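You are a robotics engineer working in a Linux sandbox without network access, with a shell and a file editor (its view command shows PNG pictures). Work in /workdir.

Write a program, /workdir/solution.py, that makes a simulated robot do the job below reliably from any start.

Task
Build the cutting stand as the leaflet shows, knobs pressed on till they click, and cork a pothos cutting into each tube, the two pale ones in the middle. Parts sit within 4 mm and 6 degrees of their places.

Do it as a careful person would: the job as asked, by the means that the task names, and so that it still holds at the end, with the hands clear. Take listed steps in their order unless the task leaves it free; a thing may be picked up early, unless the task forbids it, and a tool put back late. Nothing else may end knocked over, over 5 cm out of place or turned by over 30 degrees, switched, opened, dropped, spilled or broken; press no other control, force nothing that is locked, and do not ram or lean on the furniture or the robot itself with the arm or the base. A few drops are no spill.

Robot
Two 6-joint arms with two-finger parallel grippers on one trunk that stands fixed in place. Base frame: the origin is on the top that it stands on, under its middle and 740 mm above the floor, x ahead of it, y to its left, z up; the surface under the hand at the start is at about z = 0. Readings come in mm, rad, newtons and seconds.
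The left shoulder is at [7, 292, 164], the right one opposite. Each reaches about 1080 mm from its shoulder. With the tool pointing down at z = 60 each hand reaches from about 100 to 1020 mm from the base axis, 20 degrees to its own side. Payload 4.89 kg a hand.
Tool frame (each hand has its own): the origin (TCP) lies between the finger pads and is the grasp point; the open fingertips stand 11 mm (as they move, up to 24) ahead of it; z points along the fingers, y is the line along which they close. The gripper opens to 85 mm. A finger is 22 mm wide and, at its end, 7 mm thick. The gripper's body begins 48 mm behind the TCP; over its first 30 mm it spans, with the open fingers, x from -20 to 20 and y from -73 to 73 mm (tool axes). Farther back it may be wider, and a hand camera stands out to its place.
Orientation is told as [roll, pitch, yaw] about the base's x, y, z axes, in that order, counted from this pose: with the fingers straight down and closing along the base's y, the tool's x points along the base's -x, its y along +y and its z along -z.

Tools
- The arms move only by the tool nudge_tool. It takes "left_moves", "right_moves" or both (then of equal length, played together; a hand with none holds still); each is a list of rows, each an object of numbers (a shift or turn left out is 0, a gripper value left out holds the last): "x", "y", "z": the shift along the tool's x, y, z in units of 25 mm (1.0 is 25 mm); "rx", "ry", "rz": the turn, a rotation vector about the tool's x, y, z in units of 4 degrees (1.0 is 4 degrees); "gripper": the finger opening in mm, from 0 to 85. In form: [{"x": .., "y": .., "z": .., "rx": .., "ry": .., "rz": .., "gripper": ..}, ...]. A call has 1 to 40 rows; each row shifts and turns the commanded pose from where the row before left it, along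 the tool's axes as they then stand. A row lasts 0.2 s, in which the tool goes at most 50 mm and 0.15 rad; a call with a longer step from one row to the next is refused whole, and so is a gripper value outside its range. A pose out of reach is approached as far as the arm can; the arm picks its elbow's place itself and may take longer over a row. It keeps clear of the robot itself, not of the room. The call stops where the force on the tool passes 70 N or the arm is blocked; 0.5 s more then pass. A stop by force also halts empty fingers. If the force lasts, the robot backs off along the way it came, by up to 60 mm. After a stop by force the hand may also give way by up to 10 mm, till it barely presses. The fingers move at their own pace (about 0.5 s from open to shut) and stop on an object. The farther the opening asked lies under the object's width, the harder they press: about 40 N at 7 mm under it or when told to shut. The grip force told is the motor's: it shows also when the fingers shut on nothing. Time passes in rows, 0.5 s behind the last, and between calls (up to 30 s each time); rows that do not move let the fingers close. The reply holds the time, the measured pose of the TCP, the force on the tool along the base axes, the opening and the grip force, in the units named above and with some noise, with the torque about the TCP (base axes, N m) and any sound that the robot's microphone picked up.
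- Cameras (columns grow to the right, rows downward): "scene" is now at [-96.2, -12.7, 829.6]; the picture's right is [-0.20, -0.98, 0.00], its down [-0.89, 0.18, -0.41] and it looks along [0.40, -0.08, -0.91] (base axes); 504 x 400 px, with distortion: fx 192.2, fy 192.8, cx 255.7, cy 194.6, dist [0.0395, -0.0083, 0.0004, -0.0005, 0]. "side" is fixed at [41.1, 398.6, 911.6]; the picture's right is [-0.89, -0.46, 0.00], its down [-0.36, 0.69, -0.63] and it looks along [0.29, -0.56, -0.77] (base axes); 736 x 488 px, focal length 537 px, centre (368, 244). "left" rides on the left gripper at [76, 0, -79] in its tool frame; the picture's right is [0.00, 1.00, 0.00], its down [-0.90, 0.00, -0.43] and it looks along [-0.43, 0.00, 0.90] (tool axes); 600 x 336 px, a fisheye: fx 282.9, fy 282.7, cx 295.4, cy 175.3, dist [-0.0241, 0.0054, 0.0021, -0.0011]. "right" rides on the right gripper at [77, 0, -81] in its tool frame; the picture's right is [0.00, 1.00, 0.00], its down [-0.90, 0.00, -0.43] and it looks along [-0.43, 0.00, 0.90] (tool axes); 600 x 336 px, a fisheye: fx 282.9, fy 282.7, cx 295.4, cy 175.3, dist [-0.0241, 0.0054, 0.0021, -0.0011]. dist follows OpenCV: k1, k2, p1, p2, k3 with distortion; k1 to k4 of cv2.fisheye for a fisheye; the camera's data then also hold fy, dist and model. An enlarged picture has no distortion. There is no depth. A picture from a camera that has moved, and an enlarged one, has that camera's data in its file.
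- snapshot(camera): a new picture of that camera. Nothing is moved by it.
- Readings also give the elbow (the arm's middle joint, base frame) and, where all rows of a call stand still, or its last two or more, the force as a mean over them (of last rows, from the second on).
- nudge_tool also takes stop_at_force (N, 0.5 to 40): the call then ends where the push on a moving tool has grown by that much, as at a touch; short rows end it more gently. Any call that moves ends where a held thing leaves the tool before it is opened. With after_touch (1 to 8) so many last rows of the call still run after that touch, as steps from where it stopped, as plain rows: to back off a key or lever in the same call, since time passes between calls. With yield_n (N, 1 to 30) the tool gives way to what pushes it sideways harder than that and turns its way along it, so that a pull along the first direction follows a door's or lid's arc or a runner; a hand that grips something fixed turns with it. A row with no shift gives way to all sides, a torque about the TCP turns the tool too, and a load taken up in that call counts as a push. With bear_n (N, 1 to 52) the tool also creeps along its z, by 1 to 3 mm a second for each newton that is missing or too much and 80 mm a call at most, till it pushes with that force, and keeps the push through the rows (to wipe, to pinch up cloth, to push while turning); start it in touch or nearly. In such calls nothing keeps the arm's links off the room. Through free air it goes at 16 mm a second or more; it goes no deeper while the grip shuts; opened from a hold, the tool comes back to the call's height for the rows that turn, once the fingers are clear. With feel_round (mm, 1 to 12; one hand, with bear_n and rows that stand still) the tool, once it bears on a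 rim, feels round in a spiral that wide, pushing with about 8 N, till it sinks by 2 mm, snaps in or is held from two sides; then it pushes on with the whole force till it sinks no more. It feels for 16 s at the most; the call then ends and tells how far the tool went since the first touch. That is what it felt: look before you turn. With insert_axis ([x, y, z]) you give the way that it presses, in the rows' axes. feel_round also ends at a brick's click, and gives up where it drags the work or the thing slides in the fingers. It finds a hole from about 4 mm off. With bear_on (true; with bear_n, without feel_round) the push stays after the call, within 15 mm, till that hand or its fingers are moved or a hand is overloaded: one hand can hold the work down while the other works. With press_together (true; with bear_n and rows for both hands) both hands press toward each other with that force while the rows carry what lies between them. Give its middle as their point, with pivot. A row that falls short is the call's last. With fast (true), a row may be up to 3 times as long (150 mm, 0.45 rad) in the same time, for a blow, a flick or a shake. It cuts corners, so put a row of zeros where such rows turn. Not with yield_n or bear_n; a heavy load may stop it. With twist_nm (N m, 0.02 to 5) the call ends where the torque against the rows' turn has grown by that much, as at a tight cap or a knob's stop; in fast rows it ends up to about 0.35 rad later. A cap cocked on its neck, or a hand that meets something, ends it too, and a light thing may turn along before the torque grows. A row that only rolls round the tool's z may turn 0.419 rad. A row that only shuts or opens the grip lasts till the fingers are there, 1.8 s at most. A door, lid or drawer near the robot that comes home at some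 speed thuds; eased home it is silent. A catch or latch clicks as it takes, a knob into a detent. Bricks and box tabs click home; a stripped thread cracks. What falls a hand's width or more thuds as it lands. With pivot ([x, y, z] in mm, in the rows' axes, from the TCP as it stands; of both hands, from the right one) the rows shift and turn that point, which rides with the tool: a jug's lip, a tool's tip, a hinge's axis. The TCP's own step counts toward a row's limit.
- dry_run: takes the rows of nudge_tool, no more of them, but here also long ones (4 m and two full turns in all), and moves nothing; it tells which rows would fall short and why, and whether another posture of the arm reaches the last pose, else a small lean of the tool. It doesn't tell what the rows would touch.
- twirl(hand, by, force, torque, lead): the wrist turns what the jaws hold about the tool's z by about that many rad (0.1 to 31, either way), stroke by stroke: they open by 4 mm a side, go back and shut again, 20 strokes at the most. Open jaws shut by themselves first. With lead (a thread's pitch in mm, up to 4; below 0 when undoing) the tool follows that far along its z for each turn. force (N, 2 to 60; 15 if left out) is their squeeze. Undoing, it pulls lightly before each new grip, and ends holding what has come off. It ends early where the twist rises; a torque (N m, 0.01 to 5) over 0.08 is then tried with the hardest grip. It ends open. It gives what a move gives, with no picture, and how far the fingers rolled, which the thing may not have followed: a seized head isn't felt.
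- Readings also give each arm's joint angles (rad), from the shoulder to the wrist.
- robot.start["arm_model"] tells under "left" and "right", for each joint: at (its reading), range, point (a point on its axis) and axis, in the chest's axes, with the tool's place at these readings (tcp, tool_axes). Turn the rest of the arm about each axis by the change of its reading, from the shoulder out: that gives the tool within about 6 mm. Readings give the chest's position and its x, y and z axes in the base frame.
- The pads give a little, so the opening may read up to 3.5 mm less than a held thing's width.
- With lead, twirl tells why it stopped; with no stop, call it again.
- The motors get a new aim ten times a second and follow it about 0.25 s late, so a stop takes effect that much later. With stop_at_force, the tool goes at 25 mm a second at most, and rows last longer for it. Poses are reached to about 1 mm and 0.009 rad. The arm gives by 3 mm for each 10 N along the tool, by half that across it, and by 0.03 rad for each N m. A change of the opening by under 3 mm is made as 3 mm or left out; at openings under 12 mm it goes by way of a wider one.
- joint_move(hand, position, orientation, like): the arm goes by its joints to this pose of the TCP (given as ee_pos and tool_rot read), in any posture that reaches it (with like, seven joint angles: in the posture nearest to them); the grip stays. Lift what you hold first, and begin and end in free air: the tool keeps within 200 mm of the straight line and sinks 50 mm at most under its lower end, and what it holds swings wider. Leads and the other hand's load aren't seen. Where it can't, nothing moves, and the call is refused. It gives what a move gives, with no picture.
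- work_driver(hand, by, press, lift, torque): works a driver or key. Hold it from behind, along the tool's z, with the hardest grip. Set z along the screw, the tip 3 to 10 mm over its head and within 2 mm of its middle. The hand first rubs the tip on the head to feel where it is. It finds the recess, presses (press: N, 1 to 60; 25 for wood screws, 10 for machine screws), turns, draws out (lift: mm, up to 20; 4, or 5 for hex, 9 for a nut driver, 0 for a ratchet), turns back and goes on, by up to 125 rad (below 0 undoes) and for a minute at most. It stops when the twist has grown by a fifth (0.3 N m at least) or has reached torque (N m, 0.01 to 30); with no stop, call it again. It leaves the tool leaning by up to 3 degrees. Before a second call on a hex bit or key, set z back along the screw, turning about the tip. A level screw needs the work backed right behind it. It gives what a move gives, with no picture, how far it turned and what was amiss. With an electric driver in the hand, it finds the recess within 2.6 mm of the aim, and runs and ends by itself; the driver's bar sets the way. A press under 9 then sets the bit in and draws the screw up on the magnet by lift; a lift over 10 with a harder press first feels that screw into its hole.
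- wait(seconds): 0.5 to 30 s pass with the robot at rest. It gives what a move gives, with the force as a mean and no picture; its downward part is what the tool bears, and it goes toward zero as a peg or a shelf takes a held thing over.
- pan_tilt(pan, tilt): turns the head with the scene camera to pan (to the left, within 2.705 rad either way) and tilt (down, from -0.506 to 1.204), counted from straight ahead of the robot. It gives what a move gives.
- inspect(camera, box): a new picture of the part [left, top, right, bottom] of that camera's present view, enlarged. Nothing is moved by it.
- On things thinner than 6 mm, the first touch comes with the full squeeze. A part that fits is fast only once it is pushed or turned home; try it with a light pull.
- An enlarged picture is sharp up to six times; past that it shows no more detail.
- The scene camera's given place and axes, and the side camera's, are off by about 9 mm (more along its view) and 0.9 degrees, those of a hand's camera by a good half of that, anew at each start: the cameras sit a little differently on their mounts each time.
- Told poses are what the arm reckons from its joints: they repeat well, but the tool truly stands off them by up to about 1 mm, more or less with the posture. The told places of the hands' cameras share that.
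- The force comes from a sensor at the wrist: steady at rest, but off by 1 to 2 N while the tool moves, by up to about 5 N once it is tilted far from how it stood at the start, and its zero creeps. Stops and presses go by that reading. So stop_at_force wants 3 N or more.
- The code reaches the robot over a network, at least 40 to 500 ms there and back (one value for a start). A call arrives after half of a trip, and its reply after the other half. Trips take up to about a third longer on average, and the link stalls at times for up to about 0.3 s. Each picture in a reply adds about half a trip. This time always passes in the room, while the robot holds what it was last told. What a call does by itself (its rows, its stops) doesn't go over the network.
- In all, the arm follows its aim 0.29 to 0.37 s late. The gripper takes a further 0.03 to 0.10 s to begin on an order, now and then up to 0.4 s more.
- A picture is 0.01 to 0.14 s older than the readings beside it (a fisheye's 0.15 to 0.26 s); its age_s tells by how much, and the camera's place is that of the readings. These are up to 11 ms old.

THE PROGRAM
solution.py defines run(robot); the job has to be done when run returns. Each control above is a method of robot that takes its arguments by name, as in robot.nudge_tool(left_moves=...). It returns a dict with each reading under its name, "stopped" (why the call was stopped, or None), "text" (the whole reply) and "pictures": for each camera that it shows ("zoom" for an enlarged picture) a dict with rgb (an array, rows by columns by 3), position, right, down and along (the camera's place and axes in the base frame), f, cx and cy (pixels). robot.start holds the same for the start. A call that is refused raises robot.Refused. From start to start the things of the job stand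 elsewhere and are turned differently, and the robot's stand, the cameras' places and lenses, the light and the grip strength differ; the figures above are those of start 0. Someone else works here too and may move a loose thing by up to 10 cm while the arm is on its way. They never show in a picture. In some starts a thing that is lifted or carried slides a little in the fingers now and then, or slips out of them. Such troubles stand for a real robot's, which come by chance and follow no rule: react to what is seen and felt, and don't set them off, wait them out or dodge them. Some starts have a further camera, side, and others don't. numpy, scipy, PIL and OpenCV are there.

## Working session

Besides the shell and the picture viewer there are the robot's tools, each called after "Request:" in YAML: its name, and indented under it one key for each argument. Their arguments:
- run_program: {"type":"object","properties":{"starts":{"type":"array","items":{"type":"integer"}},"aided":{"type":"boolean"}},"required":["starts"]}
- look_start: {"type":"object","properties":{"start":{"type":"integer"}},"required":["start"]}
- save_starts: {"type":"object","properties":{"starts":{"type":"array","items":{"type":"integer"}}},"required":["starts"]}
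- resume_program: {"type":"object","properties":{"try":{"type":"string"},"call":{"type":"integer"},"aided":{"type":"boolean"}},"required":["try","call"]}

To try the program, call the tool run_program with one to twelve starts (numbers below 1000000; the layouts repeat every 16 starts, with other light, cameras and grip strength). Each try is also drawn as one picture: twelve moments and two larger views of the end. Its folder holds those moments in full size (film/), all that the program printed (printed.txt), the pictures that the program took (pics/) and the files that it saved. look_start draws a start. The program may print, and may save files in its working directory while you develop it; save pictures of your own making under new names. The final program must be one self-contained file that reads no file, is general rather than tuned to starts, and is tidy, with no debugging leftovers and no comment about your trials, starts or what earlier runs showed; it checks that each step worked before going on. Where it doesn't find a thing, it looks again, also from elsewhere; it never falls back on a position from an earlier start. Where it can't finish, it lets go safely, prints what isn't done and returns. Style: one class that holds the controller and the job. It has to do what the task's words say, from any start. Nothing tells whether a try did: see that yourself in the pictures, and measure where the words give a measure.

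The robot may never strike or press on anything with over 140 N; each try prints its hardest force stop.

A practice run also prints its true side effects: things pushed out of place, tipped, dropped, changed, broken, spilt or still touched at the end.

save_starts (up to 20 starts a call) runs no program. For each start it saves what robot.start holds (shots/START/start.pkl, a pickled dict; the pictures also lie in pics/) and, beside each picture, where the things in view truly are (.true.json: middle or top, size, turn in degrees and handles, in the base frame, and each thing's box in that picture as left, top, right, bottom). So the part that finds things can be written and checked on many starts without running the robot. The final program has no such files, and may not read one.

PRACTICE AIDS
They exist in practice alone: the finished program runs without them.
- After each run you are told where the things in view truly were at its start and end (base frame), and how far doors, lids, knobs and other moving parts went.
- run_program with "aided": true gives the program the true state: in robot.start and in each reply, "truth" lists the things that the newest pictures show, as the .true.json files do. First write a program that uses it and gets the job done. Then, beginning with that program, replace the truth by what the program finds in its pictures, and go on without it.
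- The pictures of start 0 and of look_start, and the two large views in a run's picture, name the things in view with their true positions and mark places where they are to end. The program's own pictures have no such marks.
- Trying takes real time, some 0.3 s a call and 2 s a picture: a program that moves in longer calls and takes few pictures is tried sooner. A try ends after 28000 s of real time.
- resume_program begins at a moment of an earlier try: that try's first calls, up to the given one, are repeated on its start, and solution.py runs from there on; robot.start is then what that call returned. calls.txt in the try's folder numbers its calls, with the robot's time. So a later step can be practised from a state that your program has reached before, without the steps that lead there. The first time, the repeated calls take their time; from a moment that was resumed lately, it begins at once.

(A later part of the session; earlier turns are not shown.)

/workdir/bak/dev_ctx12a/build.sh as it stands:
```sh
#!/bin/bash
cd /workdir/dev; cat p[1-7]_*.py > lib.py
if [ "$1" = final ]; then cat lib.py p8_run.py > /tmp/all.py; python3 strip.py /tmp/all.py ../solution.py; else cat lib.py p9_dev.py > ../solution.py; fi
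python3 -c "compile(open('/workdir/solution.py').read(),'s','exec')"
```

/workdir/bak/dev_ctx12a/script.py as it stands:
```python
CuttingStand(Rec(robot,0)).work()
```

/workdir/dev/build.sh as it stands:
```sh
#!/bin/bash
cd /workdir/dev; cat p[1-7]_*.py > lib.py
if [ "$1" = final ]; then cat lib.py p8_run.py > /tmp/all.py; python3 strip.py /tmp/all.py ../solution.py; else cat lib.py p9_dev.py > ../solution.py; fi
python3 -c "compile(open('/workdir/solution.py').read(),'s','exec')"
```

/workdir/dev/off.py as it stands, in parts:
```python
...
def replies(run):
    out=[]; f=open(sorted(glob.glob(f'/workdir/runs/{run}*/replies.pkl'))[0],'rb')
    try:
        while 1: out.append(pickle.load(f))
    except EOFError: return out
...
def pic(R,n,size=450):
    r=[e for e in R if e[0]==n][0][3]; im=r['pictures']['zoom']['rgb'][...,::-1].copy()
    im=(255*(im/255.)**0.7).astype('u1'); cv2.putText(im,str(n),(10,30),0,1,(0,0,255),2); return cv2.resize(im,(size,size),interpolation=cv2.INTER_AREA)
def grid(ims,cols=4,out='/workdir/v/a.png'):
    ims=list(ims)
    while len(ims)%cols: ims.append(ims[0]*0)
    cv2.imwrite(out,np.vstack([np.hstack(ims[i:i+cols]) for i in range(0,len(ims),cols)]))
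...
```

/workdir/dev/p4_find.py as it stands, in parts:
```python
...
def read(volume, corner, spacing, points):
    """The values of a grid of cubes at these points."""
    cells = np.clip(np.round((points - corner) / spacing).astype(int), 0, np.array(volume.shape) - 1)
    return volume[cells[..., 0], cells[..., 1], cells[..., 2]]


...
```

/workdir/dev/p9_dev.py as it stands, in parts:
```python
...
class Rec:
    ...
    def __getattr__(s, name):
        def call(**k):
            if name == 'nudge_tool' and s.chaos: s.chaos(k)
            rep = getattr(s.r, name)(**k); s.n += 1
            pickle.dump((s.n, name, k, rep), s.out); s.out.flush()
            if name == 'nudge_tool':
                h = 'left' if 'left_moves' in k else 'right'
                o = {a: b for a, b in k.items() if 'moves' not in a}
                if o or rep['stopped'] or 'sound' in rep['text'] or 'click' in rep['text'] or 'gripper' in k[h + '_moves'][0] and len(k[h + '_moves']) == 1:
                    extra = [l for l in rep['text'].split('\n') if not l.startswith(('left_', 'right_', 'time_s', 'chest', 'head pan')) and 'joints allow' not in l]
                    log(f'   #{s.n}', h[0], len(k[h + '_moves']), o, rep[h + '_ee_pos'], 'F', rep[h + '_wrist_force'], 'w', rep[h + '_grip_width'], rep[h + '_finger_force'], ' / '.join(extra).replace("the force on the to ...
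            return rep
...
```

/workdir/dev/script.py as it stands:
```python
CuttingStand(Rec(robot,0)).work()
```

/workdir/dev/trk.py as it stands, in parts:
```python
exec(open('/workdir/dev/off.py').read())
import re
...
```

```bash
cd /workdir; cat > /tmp/a.py <<'E'
exec(open('/workdir/dev/off.py').read())
R=replies('049_start79')
for n,name,k,r in R:
    if name=='nudge_tool':
        h='left' if 'left_moves' in k else 'right'
        g=k[h+'_moves'][0].get('gripper')
        if any(a<=n<=b for a,b in ((62,70),(80,88),(98,107),(391,400),(422,429),(552,561),(574,581),(604,608),(626,633))):
            print(n,h[0],len(k[h+'_moves']),g,'w',r[h+'_grip_width'],'f',r[h+'_finger_force'],np.round(r[h+'_ee_pos'],1),np.round(r[h+'_wrist_force'],1),(r['stopped'] or '')[:50])
E
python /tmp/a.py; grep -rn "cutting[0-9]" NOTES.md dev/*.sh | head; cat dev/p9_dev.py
```

```text
62 r 1 33.0 w 33.2 f 0.1 [  65.5 -188.3   30.4] [-0.1  1.1  0.9] 
63 r 1 30.0 w 30.0 f 0.1 [  65.5 -188.3   30.3] [-0.3  1.2  1. ] 
64 r 1 26.8 w 27.2 f 0.0 [  65.5 -188.3   30.3] [-0.2  1.2  1. ] 
65 r 1 23.5 w 24.3 f 2.3 [  65.5 -188.3   30.4] [-0.1  1.1  1.1] 
66 r 2 None w 24.3 f 2.6 [  65.5 -188.3   30.4] [-0.2  1.   0.9] 
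67 r 5 None w 24.3 f 2.4 [  64.9 -189.    90.4] [ 0.1  1.4 -0.1] 
68 r 30 None w 24.3 f 2.8 [ 373.  -470.4   78.4] [-0.2  0.8 -1.5] 
69 r 10 None w 24.3 f 3.0 [ 374.3 -470.2   31.6] [-0.7  0.8 -0.8] 
70 r 1 49.0 w 48.8 f 0.0 [ 374.2 -470.2   31.6] [-0.5  1.1 -0.7] 
80 l 15 49.0 w 49.2 f 0.1 [ 165.9 -190.6   79.7] [-0.2  1.   0.1] 
82 l 10 None w 49.2 f 0.1 [ 179.1 -189.6   31.5] [-0.2  0.9  1.2] 
83 l 1 33.0 w 33.2 f 0.6 [ 179.  -189.6   31.8] [0.6 0.5 1.7] 
84 l 1 30.0 w 30.8 f 1.3 [ 179.2 -189.6   32.1] [2.2 0.3 2.8] 
85 l 2 None w 30.8 f 1.6 [ 179.2 -189.6   32.1] [2.4 0.5 2.6] 
86 l 5 None w 30.4 f 0.0 [ 178.9 -189.2   91.6] [-0.6  0.6  0.5] 
87 l 2 None w 30.4 f 0.1 [ 178.9 -189.2   91.4] [-0.3  0.3  0.3] 
88 l 4 None w 30.4 f 0.0 [ 178.9 -189.   141.5] [0.2 0.3 1. ] 
98 r 10 None w 48.8 f 0.0 [ 178.1 -185.7   31.6] [-1.   2.2  1. ] 
99 r 1 33.0 w 32.9 f 0.0 [ 178.  -185.7   31.5] [-1.3  1.9  0.8] 
100 r 1 30.0 w 29.6 f 0.0 [ 178.1 -185.7   31.5] [-1.2  2.   0.9] 
101 r 1 26.8 w 26.8 f 0.4 [ 178.1 -185.7   31.5] [-1.2  1.9  0.9] 
102 r 1 23.5 w 26.0 f 0.1 [ 178.  -185.6   31.8] [-1.1  1.8  0.8] stopped in row 1 (right hand): the held thing left
103 r 2 None w 23.2 f 1.3 [ 178.  -185.6   31.8] [-1.1  1.9  1. ] 
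104 r 5 None w 23.2 f 0.8 [ 178.2 -185.8   92.8] [-0.7  1.4  0.1] 
105 r 18 None w 23.2 f 0.9 [ 579.6 -431.8   80.9] [ 0.8  0.7 -1.1] 
106 r 10 None w 23.2 f 1.2 [ 579.4 -431.5   33.8] [ 0.2  0.9 -1. ] 
107 r 1 49.0 w 49.2 f 0.1 [ 579.4 -431.5   33.8] [ 0.5  0.9 -1. ] 
392 r 10 None w 48.8 f 0.0 [ 569.7 -423.5   27. ] [ 0.5  2.3 -0.4] 
393 r 1 33.0 w 32.9 f 0.2 [ 569.7 -423.5   27. ] [ 0.4  2.3 -0.4] 
394 r 1 30.0 w 30.0 f 0.1 [ 569.7 -423.5   26.9] [ 0.5  2.6 -0.5] 
395 r 1 26.8 w 26.8 f 0.0 [ 569.7 -423.5   26.9] [ 0.5  2.4 -0.5] 
396 r 1 23.5 w 24.9 f 1.6 [ 569.7 -423.3   27.2] [ 0.5  2.6 -0.7] stopped in row 1 (right hand): the held thing left
397 r 2 None w 23.6 f 1.0 [ 569.7 -423.2   27.2] [ 0.7  2.6 -0.7] stopped in row 2 (right hand): the held thing left
398 r 1 None w 23.9 f 1.1 [ 569.7 -423.2   27.2] [ 0.6  2.7 -0.8] 
399 r 5 None w 23.9 f 1.4 [ 570.4 -421.9   86.9] [ 1.6  1.  -1.9] 
400 r 23 None w 23.9 f 1.3 [338.1  14.2 270.1] [-1.7  2.9  0.7] 
422 r 10 None w 49.2 f 0.0 [ 371.  -476.9   27.9] [ 2.2  1.6 -2.1] 
423 r 1 33.0 w 33.2 f 0.1 [ 371.  -476.9   27.9] [ 2.2  1.5 -2.1] 
424 r 1 30.0 w 30.0 f 0.1 [ 371.  -476.9   27.9] [ 2.1  1.7 -2. ] 
425 r 1 26.8 w 27.2 f 0.0 [ 371.  -476.9   27.8] [ 2.3  1.6 -2.1] 
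426 r 1 23.5 w 23.9 f 2.5 [ 371.  -476.9   27.9] [ 2.3  1.6 -1.6] 
427 r 2 None w 23.9 f 1.8 [ 371.  -476.9   27.9] [ 2.2  1.5 -1.6] 
428 r 5 None w 23.9 f 2.5 [ 371.  -476.6   87.3] [ 1.9  1.1 -1.8] 
429 r 17 None w 23.9 f 2.5 [339.3 -52.3 269.4] [-1.2  3.6  1.1] 
552 r 1 33.0 w 33.2 f 0.1 [ 444.2 -522.    31.8] [ 0.3  2.4 -0.2] 
553 r 1 30.0 w 30.0 f 0.0 [ 444.2 -521.9   31.7] [ 0.2  2.3 -0.3] 
554 r 1 26.8 w 27.2 f 0.0 [ 444.2 -521.9   31.7] [ 0.4  2.2 -0.2] 
555 r 1 23.5 w 23.6 f 3.6 [ 444.2 -521.9   31.7] [0.5 2.4 0. ] 
556 r 2 None w 23.6 f 3.3 [ 444.2 -521.9   31.7] [ 0.5  2.3 -0.1] 
557 r 7 None w 23.6 f 3.1 [ 418.9 -430.4   34.7] [ 0.6  1.5 -0.5] 
558 r 5 None w 23.6 f 3.0 [ 418.7 -431.4   94.7] [ 0.6  2.2 -0.7] 
559 r 40 None w 23.6 f 3.3 [ 184.7 -171.3   90.3] [ 2.1  1.9 -3.3] 
560 r 2 None w 23.6 f 3.2 [ 180.9 -170.9   76.4] [ 2.4  2.3 -3.5] 
561 r 10 None w 23.2 f 3.6 [ 181.1 -170.8   29. ] [ 2.2  1.6 -2.5] stopped in row 10 (right hand): the held thing lef
574 r 10 None w 48.8 f 0.1 [ 164.  -167.4   27.8] [-0.2  3.2 -0.4] 
575 r 1 33.0 w 32.9 f 0.1 [ 164.  -167.4   27.8] [-0.2  3.1 -0.4] 
576 r 1 30.0 w 30.0 f 0.1 [ 164.  -167.4   27.7] [-0.2  3.  -0.3] 
577 r 1 26.8 w 26.8 f 0.0 [ 164.  -167.4   27.7] [ 0.1  3.2 -0.2] 
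578 r 1 23.5 w 23.9 f 0.6 [ 163.9 -167.4   27.9] [-0.1  3.  -0.2] stopped in row 1 (right hand): the held thing left
579 r 2 None w 23.9 f 1.1 [ 163.9 -167.4   27.9] [ 0.   3.2 -0.2] 
580 r 5 None w 23.9 f 0.9 [ 163.8 -167.9   87.8] [-0.2  1.7 -0.6] 
581 r 18 None w 23.9 f 0.4 [ 364.9 -117.6  271. ] [ 3.3  1.1 -3.9] 
604 r 1 49.0 w 48.8 f 0.0 [409.3 -71.7 157.9] [ 2.3  2.1 -2.1] 
605 r 25 49.0 w 48.8 f 0.0 [210.5 -46.3  73.3] [ 1.2  2.5 -0.8] 
607 r 10 None w 48.8 f 0.0 [210.1 -64.6  26.7] [ 0.7  2.1 -0.6] 
608 r 1 33.0 w 32.9 f 0.0 [210.1 -64.6  26.6] [ 0.6  2.  -0.8] 
626 l 10 None w 49.2 f 0.1 [211.1 -63.   29. ] [ 0.5 -0.4  0.5] 
627 l 1 33.0 w 33.2 f 0.0 [211.1 -62.9  29. ] [ 0.5 -0.3  0.3] 
628 l 1 30.0 w 30.4 f 0.0 [211.1 -63.   28.9] [ 0.4 -0.1  0.6] 
629 l 1 26.8 w 26.4 f 0.1 [211.1 -62.9  28.9] [ 0.7 -0.3  0.7] 
630 l 1 23.5 w 23.6 f 1.2 [211.1 -62.9  28.9] [ 0.7 -0.3  0.5] 
631 l 2 None w 23.6 f 1.3 [211.1 -62.9  28.9] [ 0.3 -0.3  0.8] 
632 l 5 None w 23.6 f 0.9 [211.  -62.5  88.4] [ 0.1 -1.3  0.4] 
633 l 33 None w 23.6 f 1.0 [ 347.  -126.9  272.6] [1.4 1.7 1.5] 


# ---------------------------------------------------------------- DEV ONLY
import pickle, sys, time, os, json, traceback
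LOG = None
def log(*a):
    LOG.write(' '.join(map(str, a)) + '\n'); LOG.flush()
def fmt(T):
    if T is None: return 'None'
    return '(%.1f %.1f %.1f|z %.2f %.2f %.2f|yaw %.1f)' % (*T[:3, 3], *T[:3, 2], yaw_of(T))
class Rec:
    chaos = None
    def __init__(s, robot, n0):
        s.r, s.n, s.start, s.Refused, s.out = robot, n0, robot.start, robot.Refused, open('replies.pkl', 'wb')
    def __getattr__(s, name):
        def call(**k):
            if name == 'nudge_tool' and s.chaos: s.chaos(k)
            rep = getattr(s.r, name)(**k); s.n += 1
            pickle.dump((s.n, name, k, rep), s.out); s.out.flush()
            if name == 'nudge_tool':
                h = 'left' if 'left_moves' in k else 'right'
                o = {a: b for a, b in k.items() if 'moves' not in a}
                if o or rep['stopped'] or 'sound' in rep['text'] or 'click' in rep['text'] or 'gripper' in k[h + '_moves'][0] and len(k[h + '_moves']) == 1:
                    extra = [l for l in rep['text'].split('\n') if not l.startswith(('left_', 'right_', 'time_s', 'chest', 'head pan')) and 'joints allow' not in l]
                    log(f'   #{s.n}', h[0], len(k[h + '_moves']), o, rep[h + '_ee_pos'], 'F', rep[h + '_wrist_force'], 'w', rep[h + '_grip_width'], rep[h + '_finger_force'], ' / '.join(extra).replace("the force on the tool changed by as much as was asked; the commanded pose now lies on the row's line, as far along as the tool got", 'FORCE')[:330])
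            return rep
        return call
def save_views(views, tag):
    pickle.dump([SimpleNamespace(**{**v.__dict__, 'maps': {}}) for v in views], open(f'views_{tag}.pkl', 'wb'))
def load_views(path):
    V = pickle.load(open(path, 'rb'))
    for v in V: v.rgb = v.rgb if v.rgb.dtype == np.uint8 else np.uint8(np.clip(v.rgb.astype('f4') * v.eye.cast + 0.5, 0, 255))
    return V
def listing(job):
    for t in job.things:
        if t.sort != 'tube': log('  *', t.name, t.shade or '', fmt(t.T), t.on.name if t.on else '')
def checkpoint(job, tag):
    pickle.dump((job.robot.n, {k: (next(v) if k == 'numbers' else v) for k, v in job.__dict__.items() if k != 'robot' and not callable(v)}), open(f'ck_{tag}.pkl', 'wb'))
    log('CHECKPOINT', tag, 'call', job.robot.n, 't', job.state['time_s'])
def restore(path, robot):
    n, d = pickle.load(open(path, 'rb'))
    job = CuttingStand.__new__(CuttingStand); job.__dict__.update(d); job.robot = robot(n)
    job.__dict__.setdefault('bumps', {h: [] for h in HANDS}); job.__dict__.setdefault('lost', []); job.__dict__.setdefault('holder_shift', np.zeros(3))
    job.last_seen = {k: v if isinstance(v := job.last_seen.get(k, []), list) else [v] for k in KINDS}
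    job.blocks.setdefault('guard', guard_blocks(job.arms.values()))
    job.numbers = itertools.count(job.numbers)
    for t in job.things: t.kind = KINDS[t.sort]
    return job
def run(robot):
    global LOG
    LOG = open('log.txt', 'w'); t0 = time.time()
    env = dict(globals()); env['robot'] = robot
    try:
        exec(compile(open('/workdir/dev/script.py').read(), 'script', 'exec'), env)
    except Exception:
        log(traceback.format_exc()); print(traceback.format_exc()[-900:])
    import resource; log('real', round(time.time() - t0), 'cpu', round(time.process_time()), 'peakMB', resource.getrusage(resource.RUSAGE_SELF).ru_maxrss // 1024)
def chaos(job, todo):
    # todo: {sort: [fraction of the travel at which the fingers open for a moment, or None, ...]}
    def hook(k):
        h = 'left' if 'left_moves' in k else 'right'; rows = k[h + '_moves']
        held = [t for t in job.things if t.T is None]
        if len(k) == 1 and len(rows) > 7 and len(job.load[h]) and held and todo.get(held[0].sort):
            f = todo[held[0].sort].pop(0)
            if f is not None:
                i = int(f * (len(rows) - 5)); log('  CHAOS', held[0].name, i, len(rows))
                rows[i]['gripper'] = job.width(h) + 12; rows[i + 4]['gripper'] = job.opening[h]
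    job.robot.chaos = hook
def go_on(job, done):
    # runs work() from a checkpoint after so many steps
    job.take_stock = lambda: None
    if done >= 0: job.clear_parts = lambda: None
    left = [max(done, 0)]; install = job.install
    def skip(*step):
        left[0] -= 1
        return left[0] >= 0 or install(*step)
    job.install = skip
    job.work()
```

```bash
cd /workdir; cat > /tmp/b.py <<'E'
import glob,pickle,numpy as np,sys
for d in sorted(glob.glob('/workdir/runs/0[34]*/replies.pkl')):
    f=open(d,'rb'); R=[]
    try:
        while 1:
            n,name,k,r=pickle.load(f)
            if name=='nudge_tool':
                h='left' if 'left_moves' in k else 'right'
                R.append((n,h,k[h+'_moves'][0].get('gripper'),r[h+'_grip_width'],r[h+'_finger_force'],r['stopped'] or '',len(k[h+'_moves'])))
    except EOFError: pass
    out=[]
    for i,e in enumerate(R):
        if e[2]==33.0 and e[6]==1:
            j=i
            while j+1<len(R) and R[j+1][1]==e[1] and (R[j+1][2] is None or R[j+1][2]<33): j+=1
            seq=R[i:j+1]; held=[q for q in seq if q[6]>2]
            flag='L' if any('left the' in q[5] for q in seq) else ''
            q=held[1] if len(held)>1 else seq[-1]
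            out.append(f"{q[3]}/{q[4]}{flag}")
    print(d.split('/')[-2],' '.join(out))
E
python /tmp/b.py
```

```text
030_start5 24.2/1.5
031_start0 27.9/0.1L 23.7/2.1L 24.0/2.0 24.0/1.6L 24.0/2.2 24.0/1.7
031_start1 24.3/2.2L
031_start2 24.6/2.1 24.6/2.2 24.6/1.8L 24.2/2.4 24.6/2.1 24.2/2.1 24.6/2.3
032_start0 23.7/2.4 23.7/2.3 23.7/2.4 23.7/2.2 24.0/2.4 24.0/1.4
032_start1 24.3/2.5L 23.7/2.0 24.8/1.5L 23.7/2.3
032_start15 24.0/1.2 24.0/1.4L 24.0/1.6 24.0/2.0 24.0/2.0 24.9/1.7 24.0/2.6 24.0/2.5
033_start1 24.0/2.3L 24.0/2.6 24.0/1.9L 24.3/1.4L 24.0/1.8L 23.7/3.0
033_start12 
033_start3 24.3/2.3 24.3/2.1 24.0/2.3 24.3/2.9 24.3/1.7
033_start8 23.9/2.9 23.9/2.2 23.9/2.6 23.9/1.7 23.9/3.0 23.9/2.4
034_start12 24.0/2.3 24.0/1.1L 24.0/2.3 23.7/2.8 23.7/0.5L 24.0/1.7L
034_start20 24.0/1.4 24.0/2.7 33.6/0.0 33.6/0.1 24.0/2.2 24.0/1.6 24.0/1.5 24.0/1.8
034_start29 24.0/2.0 23.6/2.5 24.0/2.3 24.0/1.4 23.6/2.0 24.0/1.1 24.0/2.1
034_start30 23.9/1.5 23.6/2.4 24.5/1.8 23.9/2.8 23.9/1.5 23.9/1.9 23.9/1.8L
035_start29 24.0/1.9
036_start29 24.0/1.9 24.0/1.4 24.0/1.7
037_start18 23.7/2.0 24.4/1.9L 24.1/1.3L 24.1/0.8L 24.4/1.0L 24.1/2.1
037_start21 24.1/2.8 24.1/3.1 23.5/2.7 24.1/2.5 24.4/1.3L
037_start25 24.0/1.4L 24.0/1.2L 24.0/1.3L 23.6/2.8L
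037_start46 24.0/2.1 24.3/2.0L 23.7/1.2L 24.0/1.1 24.0/3.2 22.7/0.0L 24.0/3.1 22.4/0.1L 24.3/1.9L
038_start22 24.0/1.6 24.0/2.4 24.0/2.3 24.0/1.9 24.0/2.1 23.5/3.1
038_start23 24.0/1.4 32.8/0.1 24.0/1.5L
038_start26 24.5/2.3 24.0/2.0 24.5/2.6 24.0/1.1L 24.0/1.7L 24.5/2.1 24.5/1.7
038_start27 23.9/2.2 23.9/2.3 23.9/2.0 23.9/2.6 23.6/2.7 23.6/2.8 23.9/2.0
039_start21 
040_start32 24.0/2.2 24.0/2.0 24.0/1.7 24.0/1.5 24.0/2.2 24.0/2.2
040_start33 23.9/2.8 24.4/1.7 23.9/2.0 23.9/2.4 23.2/0.0L 23.9/1.8 23.9/2.1 24.4/1.5 24.4/2.2
040_start35 24.0/1.5 24.0/1.9 24.0/1.9 24.0/1.1L 24.0/2.3
040_start36 23.9/1.3 24.3/2.0 24.3/1.9 23.9/1.6 23.9/1.8 24.3/1.6
041_start26 
042_start39 24.3/1.6L 23.9/2.0L
042_start40 24.3/2.0L 24.0/1.5L 24.3/1.0L 23.7/2.0 24.0/1.9L 24.0/2.2
042_start44 24.5/2.5L 24.1/1.7L 24.5/2.3 24.5/2.0L 24.5/1.3L 24.5/2.4L
042_start45 24.3/1.5 23.6/2.1 23.6/2.0 23.9/1.8 23.9/2.5 23.9/1.7L
044_start103 24.4/2.4 24.1/2.3L
046_start51 24.0/2.0 33.2/0.0 33.7/0.1 24.0/1.4 24.0/1.3 24.0/2.5 24.0/2.3
046_start53 23.9/1.9L 23.1/2.3L 23.9/2.0 23.9/1.3 23.9/1.5L
046_start55 23.2/2.6L 23.7/1.8 23.9/1.8 23.9/1.4 23.7/2.4 23.9/2.1
046_start57 23.6/1.9 23.9/2.5 23.9/1.3 23.9/1.9
047_start41 24.1/0.9 24.1/1.6 24.1/2.4 24.1/1.2 24.1/2.2
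047_start42 23.9/2.1 23.9/1.6L 23.9/1.2 23.5/2.2 23.9/1.7 23.5/2.5 24.4/1.3L
047_start43 23.9/1.9 23.9/1.3 23.9/1.8 23.9/1.4 23.6/1.9 23.6/1.7 23.9/2.1
047_start48 24.0/2.9 24.4/2.4 24.4/2.5 23.6/2.4 24.0/2.1 24.4/1.5 23.6/2.2
048_start49 
048_start50 
048_start52 
048_start54 
048_start60 
048_start63 
049_start65 24.4/1.0L 23.9/1.4 23.9/1.5L 23.9/2.0 23.9/1.8 23.7/0.7L
049_start66 24.0/2.2 24.0/1.8 23.5/2.4 23.5/2.5 24.0/1.3 24.0/1.9
049_start68 24.1/2.2L 23.5/1.4L 23.5/1.8L 23.5/0.6L 23.5/1.3 24.1/1.4L 24.5/1.9
049_start70 24.0/1.9L 24.0/1.6
049_start76 23.7/1.6 24.0/0.7L 23.7/3.0 23.7/2.0L 24.0/1.3L 23.1/2.1
049_start79 24.3/2.8 30.4/0.0 23.2/0.9L 23.9/1.3L 23.9/2.5 23.6/3.0L 23.9/0.4L 23.9/0.2 23.6/1.0
```

```bash
cd /workdir; cat > /tmp/a.py <<'E'
exec(open('/workdir/dev/off.py').read())
R=replies('049_start79')
for n in (1,82,86,103,107,410,563,649):
    for e in R:
        if e[0]==n:
            for t in e[3].get('truth',[]):
                if 'pothos' in t['name']: print(n,{k:v for k,v in t.items() if k not in('box','boxes')})
E
python /tmp/a.py | cut -c1-260 | head -30; echo "pass" > dev/script.py; dev/build.sh; grep -n "cutting" runs/049_start79/calls.txt | head -3; sed -n 1,5p runs/049_start79/calls.txt | cut -c1-200
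```

```text
1 {'name': 'dark pothos cutting', 'centre': [267.0, -374.0, 14.0], 'size': [61.0, 39.0, 189.0], 'yaw': -80.0, 'tilt': 83, 'foot_top_z': [-34.0, 62.0]}
1 {'name': 'pale pothos cutting', 'centre': [81.0, -196.0, 19.0], 'size': [50.0, 53.0, 179.0], 'yaw': -53.0, 'tilt': 85, 'foot_top_z': [-17.0, 55.0]}
1 {'name': 'pale pothos cutting', 'centre': [486.0, -278.0, 19.0], 'size': [50.0, 53.0, 179.0], 'yaw': 163.0, 'tilt': 84, 'foot_top_z': [-23.0, 62.0]}
1 {'name': 'dark pothos cutting', 'centre': [183.0, -191.0, 14.0], 'size': [61.0, 39.0, 189.0], 'yaw': 33.0, 'tilt': 83, 'foot_top_z': [-34.0, 62.0]}
82 {'name': 'dark pothos cutting', 'centre': [267.0, -374.0, 14.0], 'size': [61.0, 39.0, 189.0], 'yaw': -80.0, 'tilt': 83, 'foot_top_z': [-34.0, 62.0]}
82 {'name': 'pale pothos cutting', 'centre': [359.0, -479.0, 19.0], 'size': [50.0, 53.0, 179.0], 'yaw': -117.0, 'tilt': 85, 'foot_top_z': [-20.0, 57.0]}
82 {'name': 'pale pothos cutting', 'centre': [486.0, -278.0, 19.0], 'size': [50.0, 53.0, 179.0], 'yaw': 163.0, 'tilt': 84, 'foot_top_z': [-23.0, 62.0]}
82 {'name': 'dark pothos cutting', 'centre': [183.0, -191.0, 14.0], 'size': [61.0, 39.0, 189.0], 'yaw': 33.0, 'tilt': 83, 'foot_top_z': [-34.0, 62.0]}
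86 {'name': 'dark pothos cutting', 'centre': [267.0, -374.0, 14.0], 'size': [61.0, 39.0, 189.0], 'yaw': -80.0, 'tilt': 83, 'foot_top_z': [-34.0, 62.0]}
86 {'name': 'pale pothos cutting', 'centre': [359.0, -479.0, 19.0], 'size': [50.0, 53.0, 179.0], 'yaw': -117.0, 'tilt': 85, 'foot_top_z': [-20.0, 57.0]}
86 {'name': 'pale pothos cutting', 'centre': [486.0, -278.0, 19.0], 'size': [50.0, 53.0, 179.0], 'yaw': 163.0, 'tilt': 84, 'foot_top_z': [-23.0, 62.0]}
86 {'name': 'dark pothos cutting', 'centre': [185.0, -191.0, 14.0], 'size': [61.0, 39.0, 189.0], 'yaw': 31.0, 'tilt': 83, 'foot_top_z': [-34.0, 62.0]}
103 {'name': 'dark pothos cutting', 'centre': [267.0, -374.0, 14.0], 'size': [61.0, 39.0, 189.0], 'yaw': -80.0, 'tilt': 83, 'foot_top_z': [-34.0, 62.0]}
103 {'name': 'pale pothos cutting', 'centre': [359.0, -479.0, 19.0], 'size': [50.0, 53.0, 179.0], 'yaw': -117.0, 'tilt': 85, 'foot_top_z': [-20.0, 57.0]}
103 {'name': 'pale pothos cutting', 'centre': [486.0, -278.0, 19.0], 'size': [50.0, 53.0, 179.0], 'yaw': 163.0, 'tilt': 84, 'foot_top_z': [-23.0, 62.0]}
103 {'name': 'dark pothos cutting', 'centre': [185.0, -191.0, 14.0], 'size': [61.0, 39.0, 189.0], 'yaw': 30.0, 'tilt': 82, 'foot_top_z': [-34.0, 62.0]}
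107 {'name': 'dark pothos cutting', 'centre': [267.0, -374.0, 14.0], 'size': [61.0, 39.0, 189.0], 'yaw': -80.0, 'tilt': 83, 'foot_top_z': [-34.0, 62.0]}
107 {'name': 'pale pothos cutting', 'centre': [359.0, -479.0, 19.0], 'size': [50.0, 53.0, 179.0], 'yaw': -118.0, 'tilt': 85, 'foot_top_z': [-19.0, 57.0]}
107 {'name': 'pale pothos cutting', 'centre': [486.0, -278.0, 19.0], 'size': [50.0, 53.0, 179.0], 'yaw': 163.0, 'tilt': 84, 'foot_top_z': [-23.0, 62.0]}
107 {'name': 'dark pothos cutting', 'centre': [567.0, -431.0, 13.0], 'size': [61.0, 39.0, 189.0], 'yaw': -21.0, 'tilt': 84, 'foot_top_z': [-26.0, 51.0]}
410 {'name': 'dark pothos cutting', 'centre': [267.0, -374.0, 14.0], 'size': [61.0, 39.0, 189.0], 'yaw': -80.0, 'tilt': 83, 'foot_top_z': [-34.0, 62.0]}
410 {'name': 'pale pothos cutting', 'centre': [359.0, -479.0, 19.0], 'size': [50.0, 53.0, 179.0], 'yaw': -118.0, 'tilt': 85, 'foot_top_z': [-19.0, 57.0]}
410 {'name': 'pale pothos cutting', 'centre': [486.0, -278.0, 19.0], 'size': [50.0, 53.0, 179.0], 'yaw': 163.0, 'tilt': 84, 'foot_top_z': [-23.0, 62.0]}
410 {'name': 'dark pothos cutting', 'centre': [350.0, 17.0, 159.0], 'size': [61.0, 39.0, 189.0], 'yaw': -94.0, 'tilt': 0, 'foot_top_z': [65.0, 254.0]}
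563 {'name': 'dark pothos cutting', 'centre': [254.0, -623.0, 14.0], 'size': [61.0, 39.0, 189.0], 'yaw': -81.0, 'tilt': 83, 'foot_top_z': [-34.0, 62.0]}
563 {'name': 'pale pothos cutting', 'centre': [347.0, -51.0, 154.0], 'size': [50.0, 53.0, 179.0], 'yaw': -152.0, 'tilt': 0, 'foot_top_z': [65.0, 244.0]}
563 {'name': 'pale pothos cutting', 'centre': [176.0, -172.0, 12.0], 'size': [50.0, 53.0, 179.0], 'yaw': 54.0, 'tilt': 84, 'foot_top_z': [-29.0, 52.0]}
563 {'name': 'dark pothos cutting', 'centre': [350.0, 17.0, 159.0], 'size': [61.0, 39.0, 189.0], 'yaw': -94.0, 'tilt': 0, 'foot_top_z': [65.0, 254.0]}
649 {'name': 'dark pothos cutting', 'centre': [254.0, -623.0, 14.0], 'size': [61.0, 39.0, 189.0], 'yaw': -81.0, 'tilt': 83, 'foot_top_z': [-34.0, 62.0]}
649 {'name': 'pale pothos cutting', 'centre': [347.0, -51.0, 154.0], 'size': [50.0, 53.0, 179.0], 'yaw': -152.0, 'tilt': 0, 'foot_top_z': [65.0, 244.0]}
1 3.3 s nudge_tool
2 6.1 s nudge_tool
3 6.1 s inspect
4 9.6 s nudge_tool
5 9.7 s inspect
```

Request:
resume_program:
  try: "049_start79"
  call: 545
  aided: true

```text
start 79: the program ran to its end; ended at 1519 s after 0 calls; force stops 0; side effects: cs cutting3 broken; cs cutting rack was pushed out of place; picture: runs/050_start79/film.png
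truly, at the start (base frame, mm): stand plinth middle [352.0, -82.0, 14.0], turned -89.0 degrees; wooden upright middle [475.0, 66.0, 9.0], turned 94.0 degrees; wooden upright middle [443.0, -175.0, 9.0], turned -90.0 degrees; tube rail middle [229.0, -70.0, 8.0], turned -89.0 degrees; glass tube middle [271.0, 194.0, 79.0], turned 92.0 degrees; glass tube middle [326.0, 196.0, 79.0], turned 92.0 degrees; glass tube middle [382.0, 198.0, 79.0], turned 92.0 degrees; glass tube middle [438.0, 200.0, 79.0], turned 92.0 degrees; dark pothos cutting middle [267.0, -374.0, 14.0], turned -80.0 degrees; pale pothos cutting middle [81.0, -196.0, 19.0], turned -53.0 degrees; pale pothos cutting middle [486.0, -278.0, 19.0], turned 163.0 degrees; dark pothos cutting middle [183.0, -191.0, 14.0], turned 33.0 degrees; brass knob middle [202.0, 209.0, 12.0], turned -133.0 degrees; brass knob middle [86.0, -4.0, 12.0], turned 174.0 degrees; cutting stand leaflet middle [628.0, -60.0, 133.0], turned -90.0 degrees; tube holder middle [354.0, 197.0, 21.0], turned -88.0 degrees
truly, at the end (base frame, mm): stand plinth middle [352.0, -82.0, 14.0], turned -89.0 degrees; wooden upright middle [354.0, -237.0, 76.0], turned -90.0 degrees; wooden upright middle [351.0, 73.0, 76.0], turned 90.0 degrees; tube rail middle [352.0, -82.0, 121.0], turned -89.0 degrees; glass tube middle [353.0, -180.0, 83.0], turned 61.0 degrees; glass tube middle [353.0, -114.0, 83.0], turned 61.0 degrees; glass tube middle [352.0, -48.0, 83.0], turned 60.0 degrees; glass tube middle [351.0, 17.0, 83.0], turned 61.0 degrees; dark pothos cutting middle [254.0, -623.0, 14.0], turned -81.0 degrees; pale pothos cutting middle [347.0, -51.0, 154.0], turned -152.0 degrees; pale pothos cutting middle [437.0, -527.0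, 14.0], turned -153.0 degrees; dark pothos cutting middle [350.0, 17.0, 159.0], turned -94.0 degrees; brass knob middle [354.0, -237.0, 141.0], turned -163.0 degrees; brass knob middle [351.0, 73.0, 140.0], turned 51.0 degrees; cutting holder middle [353.0, -577.0, 51.0], turned -90.0 degrees
```

Request:
resume_program:
  try: "049_start79"
  call: 90
  aided: true

```text
start 79: the program ran to its end; ended at 252 s after 0 calls; force stops 0; side effects: none; picture: runs/051_start79/film.png
truly, at the start (base frame, mm): stand plinth middle [352.0, -82.0, 14.0], turned -89.0 degrees; wooden upright middle [475.0, 66.0, 9.0], turned 94.0 degrees; wooden upright middle [443.0, -175.0, 9.0], turned -90.0 degrees; tube rail middle [229.0, -70.0, 8.0], turned -89.0 degrees; glass tube middle [271.0, 194.0, 79.0], turned 92.0 degrees; glass tube middle [326.0, 196.0, 79.0], turned 92.0 degrees; glass tube middle [382.0, 198.0, 79.0], turned 92.0 degrees; glass tube middle [438.0, 200.0, 79.0], turned 92.0 degrees; dark pothos cutting middle [267.0, -374.0, 14.0], turned -80.0 degrees; pale pothos cutting middle [81.0, -196.0, 19.0], turned -53.0 degrees; pale pothos cutting middle [486.0, -278.0, 19.0], turned 163.0 degrees; dark pothos cutting middle [183.0, -191.0, 14.0], turned 33.0 degrees; brass knob middle [202.0, 209.0, 12.0], turned -133.0 degrees; brass knob middle [86.0, -4.0, 12.0], turned 174.0 degrees; cutting stand leaflet middle [628.0, -60.0, 133.0], turned -90.0 degrees; tube holder middle [354.0, 197.0, 21.0], turned -88.0 degrees
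truly, at the end (base frame, mm): stand plinth middle [352.0, -82.0, 14.0], turned -89.0 degrees; wooden upright middle [475.0, 66.0, 9.0], turned 94.0 degrees; wooden upright middle [443.0, -175.0, 9.0], turned -90.0 degrees; tube rail middle [228.0, -71.0, 8.0], turned -89.0 degrees; glass tube middle [271.0, 194.0, 79.0], turned 92.0 degrees; glass tube middle [326.0, 196.0, 79.0], turned 92.0 degrees; glass tube middle [382.0, 198.0, 79.0], turned 92.0 degrees; glass tube middle [438.0, 200.0, 79.0], turned 92.0 degrees; dark pothos cutting middle [267.0, -374.0, 14.0], turned -80.0 degrees; pale pothos cutting middle [359.0, -479.0, 19.0], turned -117.0 degrees; pale pothos cutting middle [486.0, -278.0, 19.0], turned 163.0 degrees; dark pothos cutting middle [185.0, -191.0, 14.0], turned 31.0 degrees; brass knob middle [202.0, 209.0, 12.0], turned -133.0 degrees; brass knob middle [86.0, -4.0, 12.0], turned 174.0 degrees; cutting holder middle [354.0, -320.0, 51.0], turned -90.0 degrees; cutting stand leaflet middle [628.0, -60.0, 133.0], turned -90.0 degrees
```

Request:
resume_program:
  try: "049_start79"
  call: 108
  aided: true

```text
start 79: the program ran to its end; ended at 303 s after 0 calls; force stops 0; side effects: cs cutting3 broken; picture: runs/052_start79/film.png
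truly, at the start (base frame, mm): stand plinth middle [352.0, -82.0, 14.0], turned -89.0 degrees; wooden upright middle [475.0, 66.0, 9.0], turned 94.0 degrees; wooden upright middle [443.0, -175.0, 9.0], turned -90.0 degrees; tube rail middle [229.0, -70.0, 8.0], turned -89.0 degrees; glass tube middle [271.0, 194.0, 79.0], turned 92.0 degrees; glass tube middle [326.0, 196.0, 79.0], turned 92.0 degrees; glass tube middle [382.0, 198.0, 79.0], turned 92.0 degrees; glass tube middle [438.0, 200.0, 79.0], turned 92.0 degrees; dark pothos cutting middle [267.0, -374.0, 14.0], turned -80.0 degrees; pale pothos cutting middle [81.0, -196.0, 19.0], turned -53.0 degrees; pale pothos cutting middle [486.0, -278.0, 19.0], turned 163.0 degrees; dark pothos cutting middle [183.0, -191.0, 14.0], turned 33.0 degrees; brass knob middle [202.0, 209.0, 12.0], turned -133.0 degrees; brass knob middle [86.0, -4.0, 12.0], turned 174.0 degrees; cutting stand leaflet middle [628.0, -60.0, 133.0], turned -90.0 degrees; tube holder middle [354.0, 197.0, 21.0], turned -88.0 degrees
truly, at the end (base frame, mm): stand plinth middle [352.0, -82.0, 14.0], turned -89.0 degrees; wooden upright middle [475.0, 66.0, 9.0], turned 94.0 degrees; wooden upright middle [443.0, -175.0, 9.0], turned -90.0 degrees; tube rail middle [228.0, -71.0, 8.0], turned -89.0 degrees; glass tube middle [271.0, 194.0, 79.0], turned 92.0 degrees; glass tube middle [326.0, 196.0, 79.0], turned 92.0 degrees; glass tube middle [382.0, 198.0, 79.0], turned 92.0 degrees; glass tube middle [438.0, 200.0, 79.0], turned 92.0 degrees; dark pothos cutting middle [267.0, -374.0, 14.0], turned -80.0 degrees; pale pothos cutting middle [359.0, -479.0, 19.0], turned -118.0 degrees; pale pothos cutting middle [486.0, -278.0,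 19.0], turned 163.0 degrees; dark pothos cutting middle [567.0, -431.0, 13.0], turned -21.0 degrees; brass knob middle [202.0, 209.0, 12.0], turned -133.0 degrees; brass knob middle [86.0, -4.0, 12.0], turned 174.0 degrees; cutting holder middle [354.0, -320.0, 51.0], turned -90.0 degrees; cutting stand leaflet middle [628.0, -60.0, 133.0], turned -90.0 degrees
```

Request:
resume_program:
  try: "049_start79"
  call: 103
  aided: true

```text
start 79: the program ran to its end; ended at 286 s after 0 calls; force stops 0; side effects: cs cutting3 broken; cs cutting3 is still touched; picture: runs/053_start79/film.png
truly, at the start (base frame, mm): stand plinth middle [352.0, -82.0, 14.0], turned -89.0 degrees; wooden upright middle [475.0, 66.0, 9.0], turned 94.0 degrees; wooden upright middle [443.0, -175.0, 9.0], turned -90.0 degrees; tube rail middle [229.0, -70.0, 8.0], turned -89.0 degrees; glass tube middle [271.0, 194.0, 79.0], turned 92.0 degrees; glass tube middle [326.0, 196.0, 79.0], turned 92.0 degrees; glass tube middle [382.0, 198.0, 79.0], turned 92.0 degrees; glass tube middle [438.0, 200.0, 79.0], turned 92.0 degrees; dark pothos cutting middle [267.0, -374.0, 14.0], turned -80.0 degrees; pale pothos cutting middle [81.0, -196.0, 19.0], turned -53.0 degrees; pale pothos cutting middle [486.0, -278.0, 19.0], turned 163.0 degrees; dark pothos cutting middle [183.0, -191.0, 14.0], turned 33.0 degrees; brass knob middle [202.0, 209.0, 12.0], turned -133.0 degrees; brass knob middle [86.0, -4.0, 12.0], turned 174.0 degrees; cutting stand leaflet middle [628.0, -60.0, 133.0], turned -90.0 degrees; tube holder middle [354.0, 197.0, 21.0], turned -88.0 degrees
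truly, at the end (base frame, mm): stand plinth middle [352.0, -82.0, 14.0], turned -89.0 degrees; wooden upright middle [475.0, 66.0, 9.0], turned 94.0 degrees; wooden upright middle [443.0, -175.0, 9.0], turned -90.0 degrees; tube rail middle [228.0, -71.0, 8.0], turned -89.0 degrees; glass tube middle [271.0, 194.0, 79.0], turned 92.0 degrees; glass tube middle [326.0, 196.0, 79.0], turned 92.0 degrees; glass tube middle [382.0, 198.0, 79.0], turned 92.0 degrees; glass tube middle [438.0, 200.0, 79.0], turned 92.0 degrees; dark pothos cutting middle [267.0, -374.0, 14.0], turned -80.0 degrees; pale pothos cutting middle [359.0, -479.0, 19.0], turned -117.0 degrees; pale pothos cutting middle [486.0, -278.0, 19.0], turned 163.0 degrees; dark pothos cutting middle [185.0, -191.0, 14.0], turned 30.0 degrees; brass knob middle [202.0, 209.0, 12.0], turned -133.0 degrees; brass knob middle [86.0, -4.0, 12.0], turned 174.0 degrees; cutting holder middle [354.0, -320.0, 51.0], turned -90.0 degrees; tube holder middle [354.0, 197.0, 21.0], turned -88.0 degrees
```

```bash
cd /workdir; cat > /tmp/a.py <<'E'
exec(open('/workdir/dev/off.py').read())
R=replies('049_start79')
for n,name,k,r in R:
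    if n in (99,100,101,102,103,555,556,561,577,578,579):
        print(n,r['time_s'],r['right_grip_width'],r['right_finger_force'],r['right_torque'],[l for l in r['text'].split('\n') if not l.startswith(('left_','right_','time','chest','head'))])
print([n for n,name,k,r in R if name=='inspect' and 85<n<112])
grid([pic(R,n,600) for n in (97,573)],2)
E
python /tmp/a.py | cut -c1-420
```

```text
99 279.8 32.9 0.0 [-0.23, -0.14, -0.03] ["right joints allow a turn about the tool's z of: [4.014, -2.094]"]
100 281.4 29.6 0.0 [-0.23, -0.11, -0.04] ["right joints allow a turn about the tool's z of: [4.014, -2.094]"]
101 283.0 26.8 0.4 [-0.22, -0.13, -0.04] ["right joints allow a turn about the tool's z of: [4.014, -2.094]"]
102 284.6 26.0 0.1 [-0.21, -0.12, -0.04] ["right joints allow a turn about the tool's z of: [4.014, -2.094]", 'stopped in row 1 (right hand): the held thing left the tool; the commanded pose is now the measured one']
103 285.7 23.2 1.3 [-0.22, -0.1, -0.03] ["right joints allow a turn about the tool's z of: [4.014, -2.094]"]
555 1552.6 23.6 3.6 [-0.25, 0.04, -0.01] ["right joints allow a turn about the tool's z of: [1.92, -4.014]"]
556 1553.7 23.6 3.3 [-0.24, 0.03, -0.01] ["right joints allow a turn about the tool's z of: [1.92, -4.014]"]
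561 1577.6 23.2 3.6 [-0.02, 0.44, 0.24] ["right joints allow a turn about the tool's z of: [5.411, -0.524]", 'stopped in row 10 (right hand): the held thing left the tool; the commanded pose is now the measured one']
577 1614.8 26.8 0.0 [-0.42, -0.01, -0.12] ["right joints allow a turn about the tool's z of: [4.538, -1.571]"]
578 1616.4 23.9 0.6 [-0.38, -0.02, -0.11] ["right joints allow a turn about the tool's z of: [4.538, -1.571]", 'stopped in row 1 (right hand): the held thing left the tool; the commanded pose is now the measured one']
579 1617.5 23.9 1.1 [-0.41, -0.01, -0.12] ["right joints allow a turn about the tool's z of: [4.538, -1.571]"]
[90, 92, 94, 97, 110]
```

View /workdir/v/a.png

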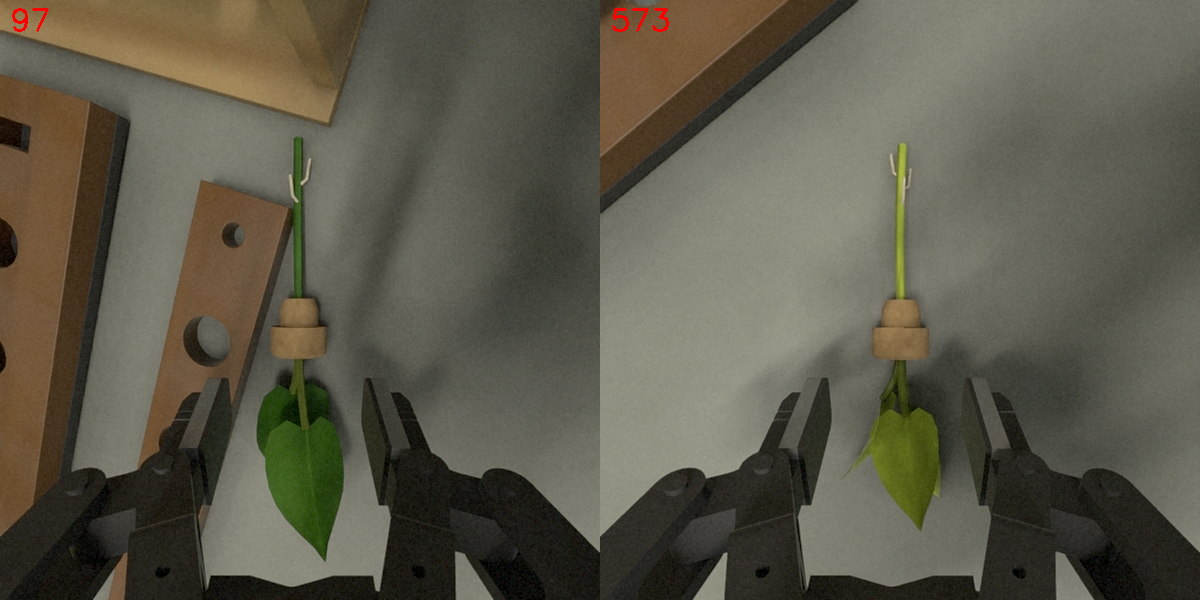

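```bash
cd /workdir; cat > /tmp/a.py <<'E'
exec(open('/workdir/dev/off.py').read())
R=replies('049_start79')
print([n for n,name,k,r in R if name=='inspect' and (380<n<396 or 545<n<632)])
def crop(n):
    r=[e for e in R if e[0]==n][0][3]; im=r['pictures']['zoom']['rgb'][...,::-1].copy()
    H=im.shape[0]; im=im[int(H*.2):int(H*.95),int(H*.35):int(H*.65)]
    im=(255*(im/255.)**0.7).astype('u1'); im=cv2.resize(im,(300,750),interpolation=cv2.INTER_CUBIC); cv2.putText(im,str(n),(10,30),0,1,(0,0,255),2); return im
grid([crop(n) for n in (97,391,573,606,625)],5)
E
python /tmp/a.py | cut -c1-420
```

```text
[384, 386, 388, 391, 547, 550, 566, 568, 570, 573, 583, 585, 587, 599, 601, 603, 606, 618, 620, 622, 625]
```

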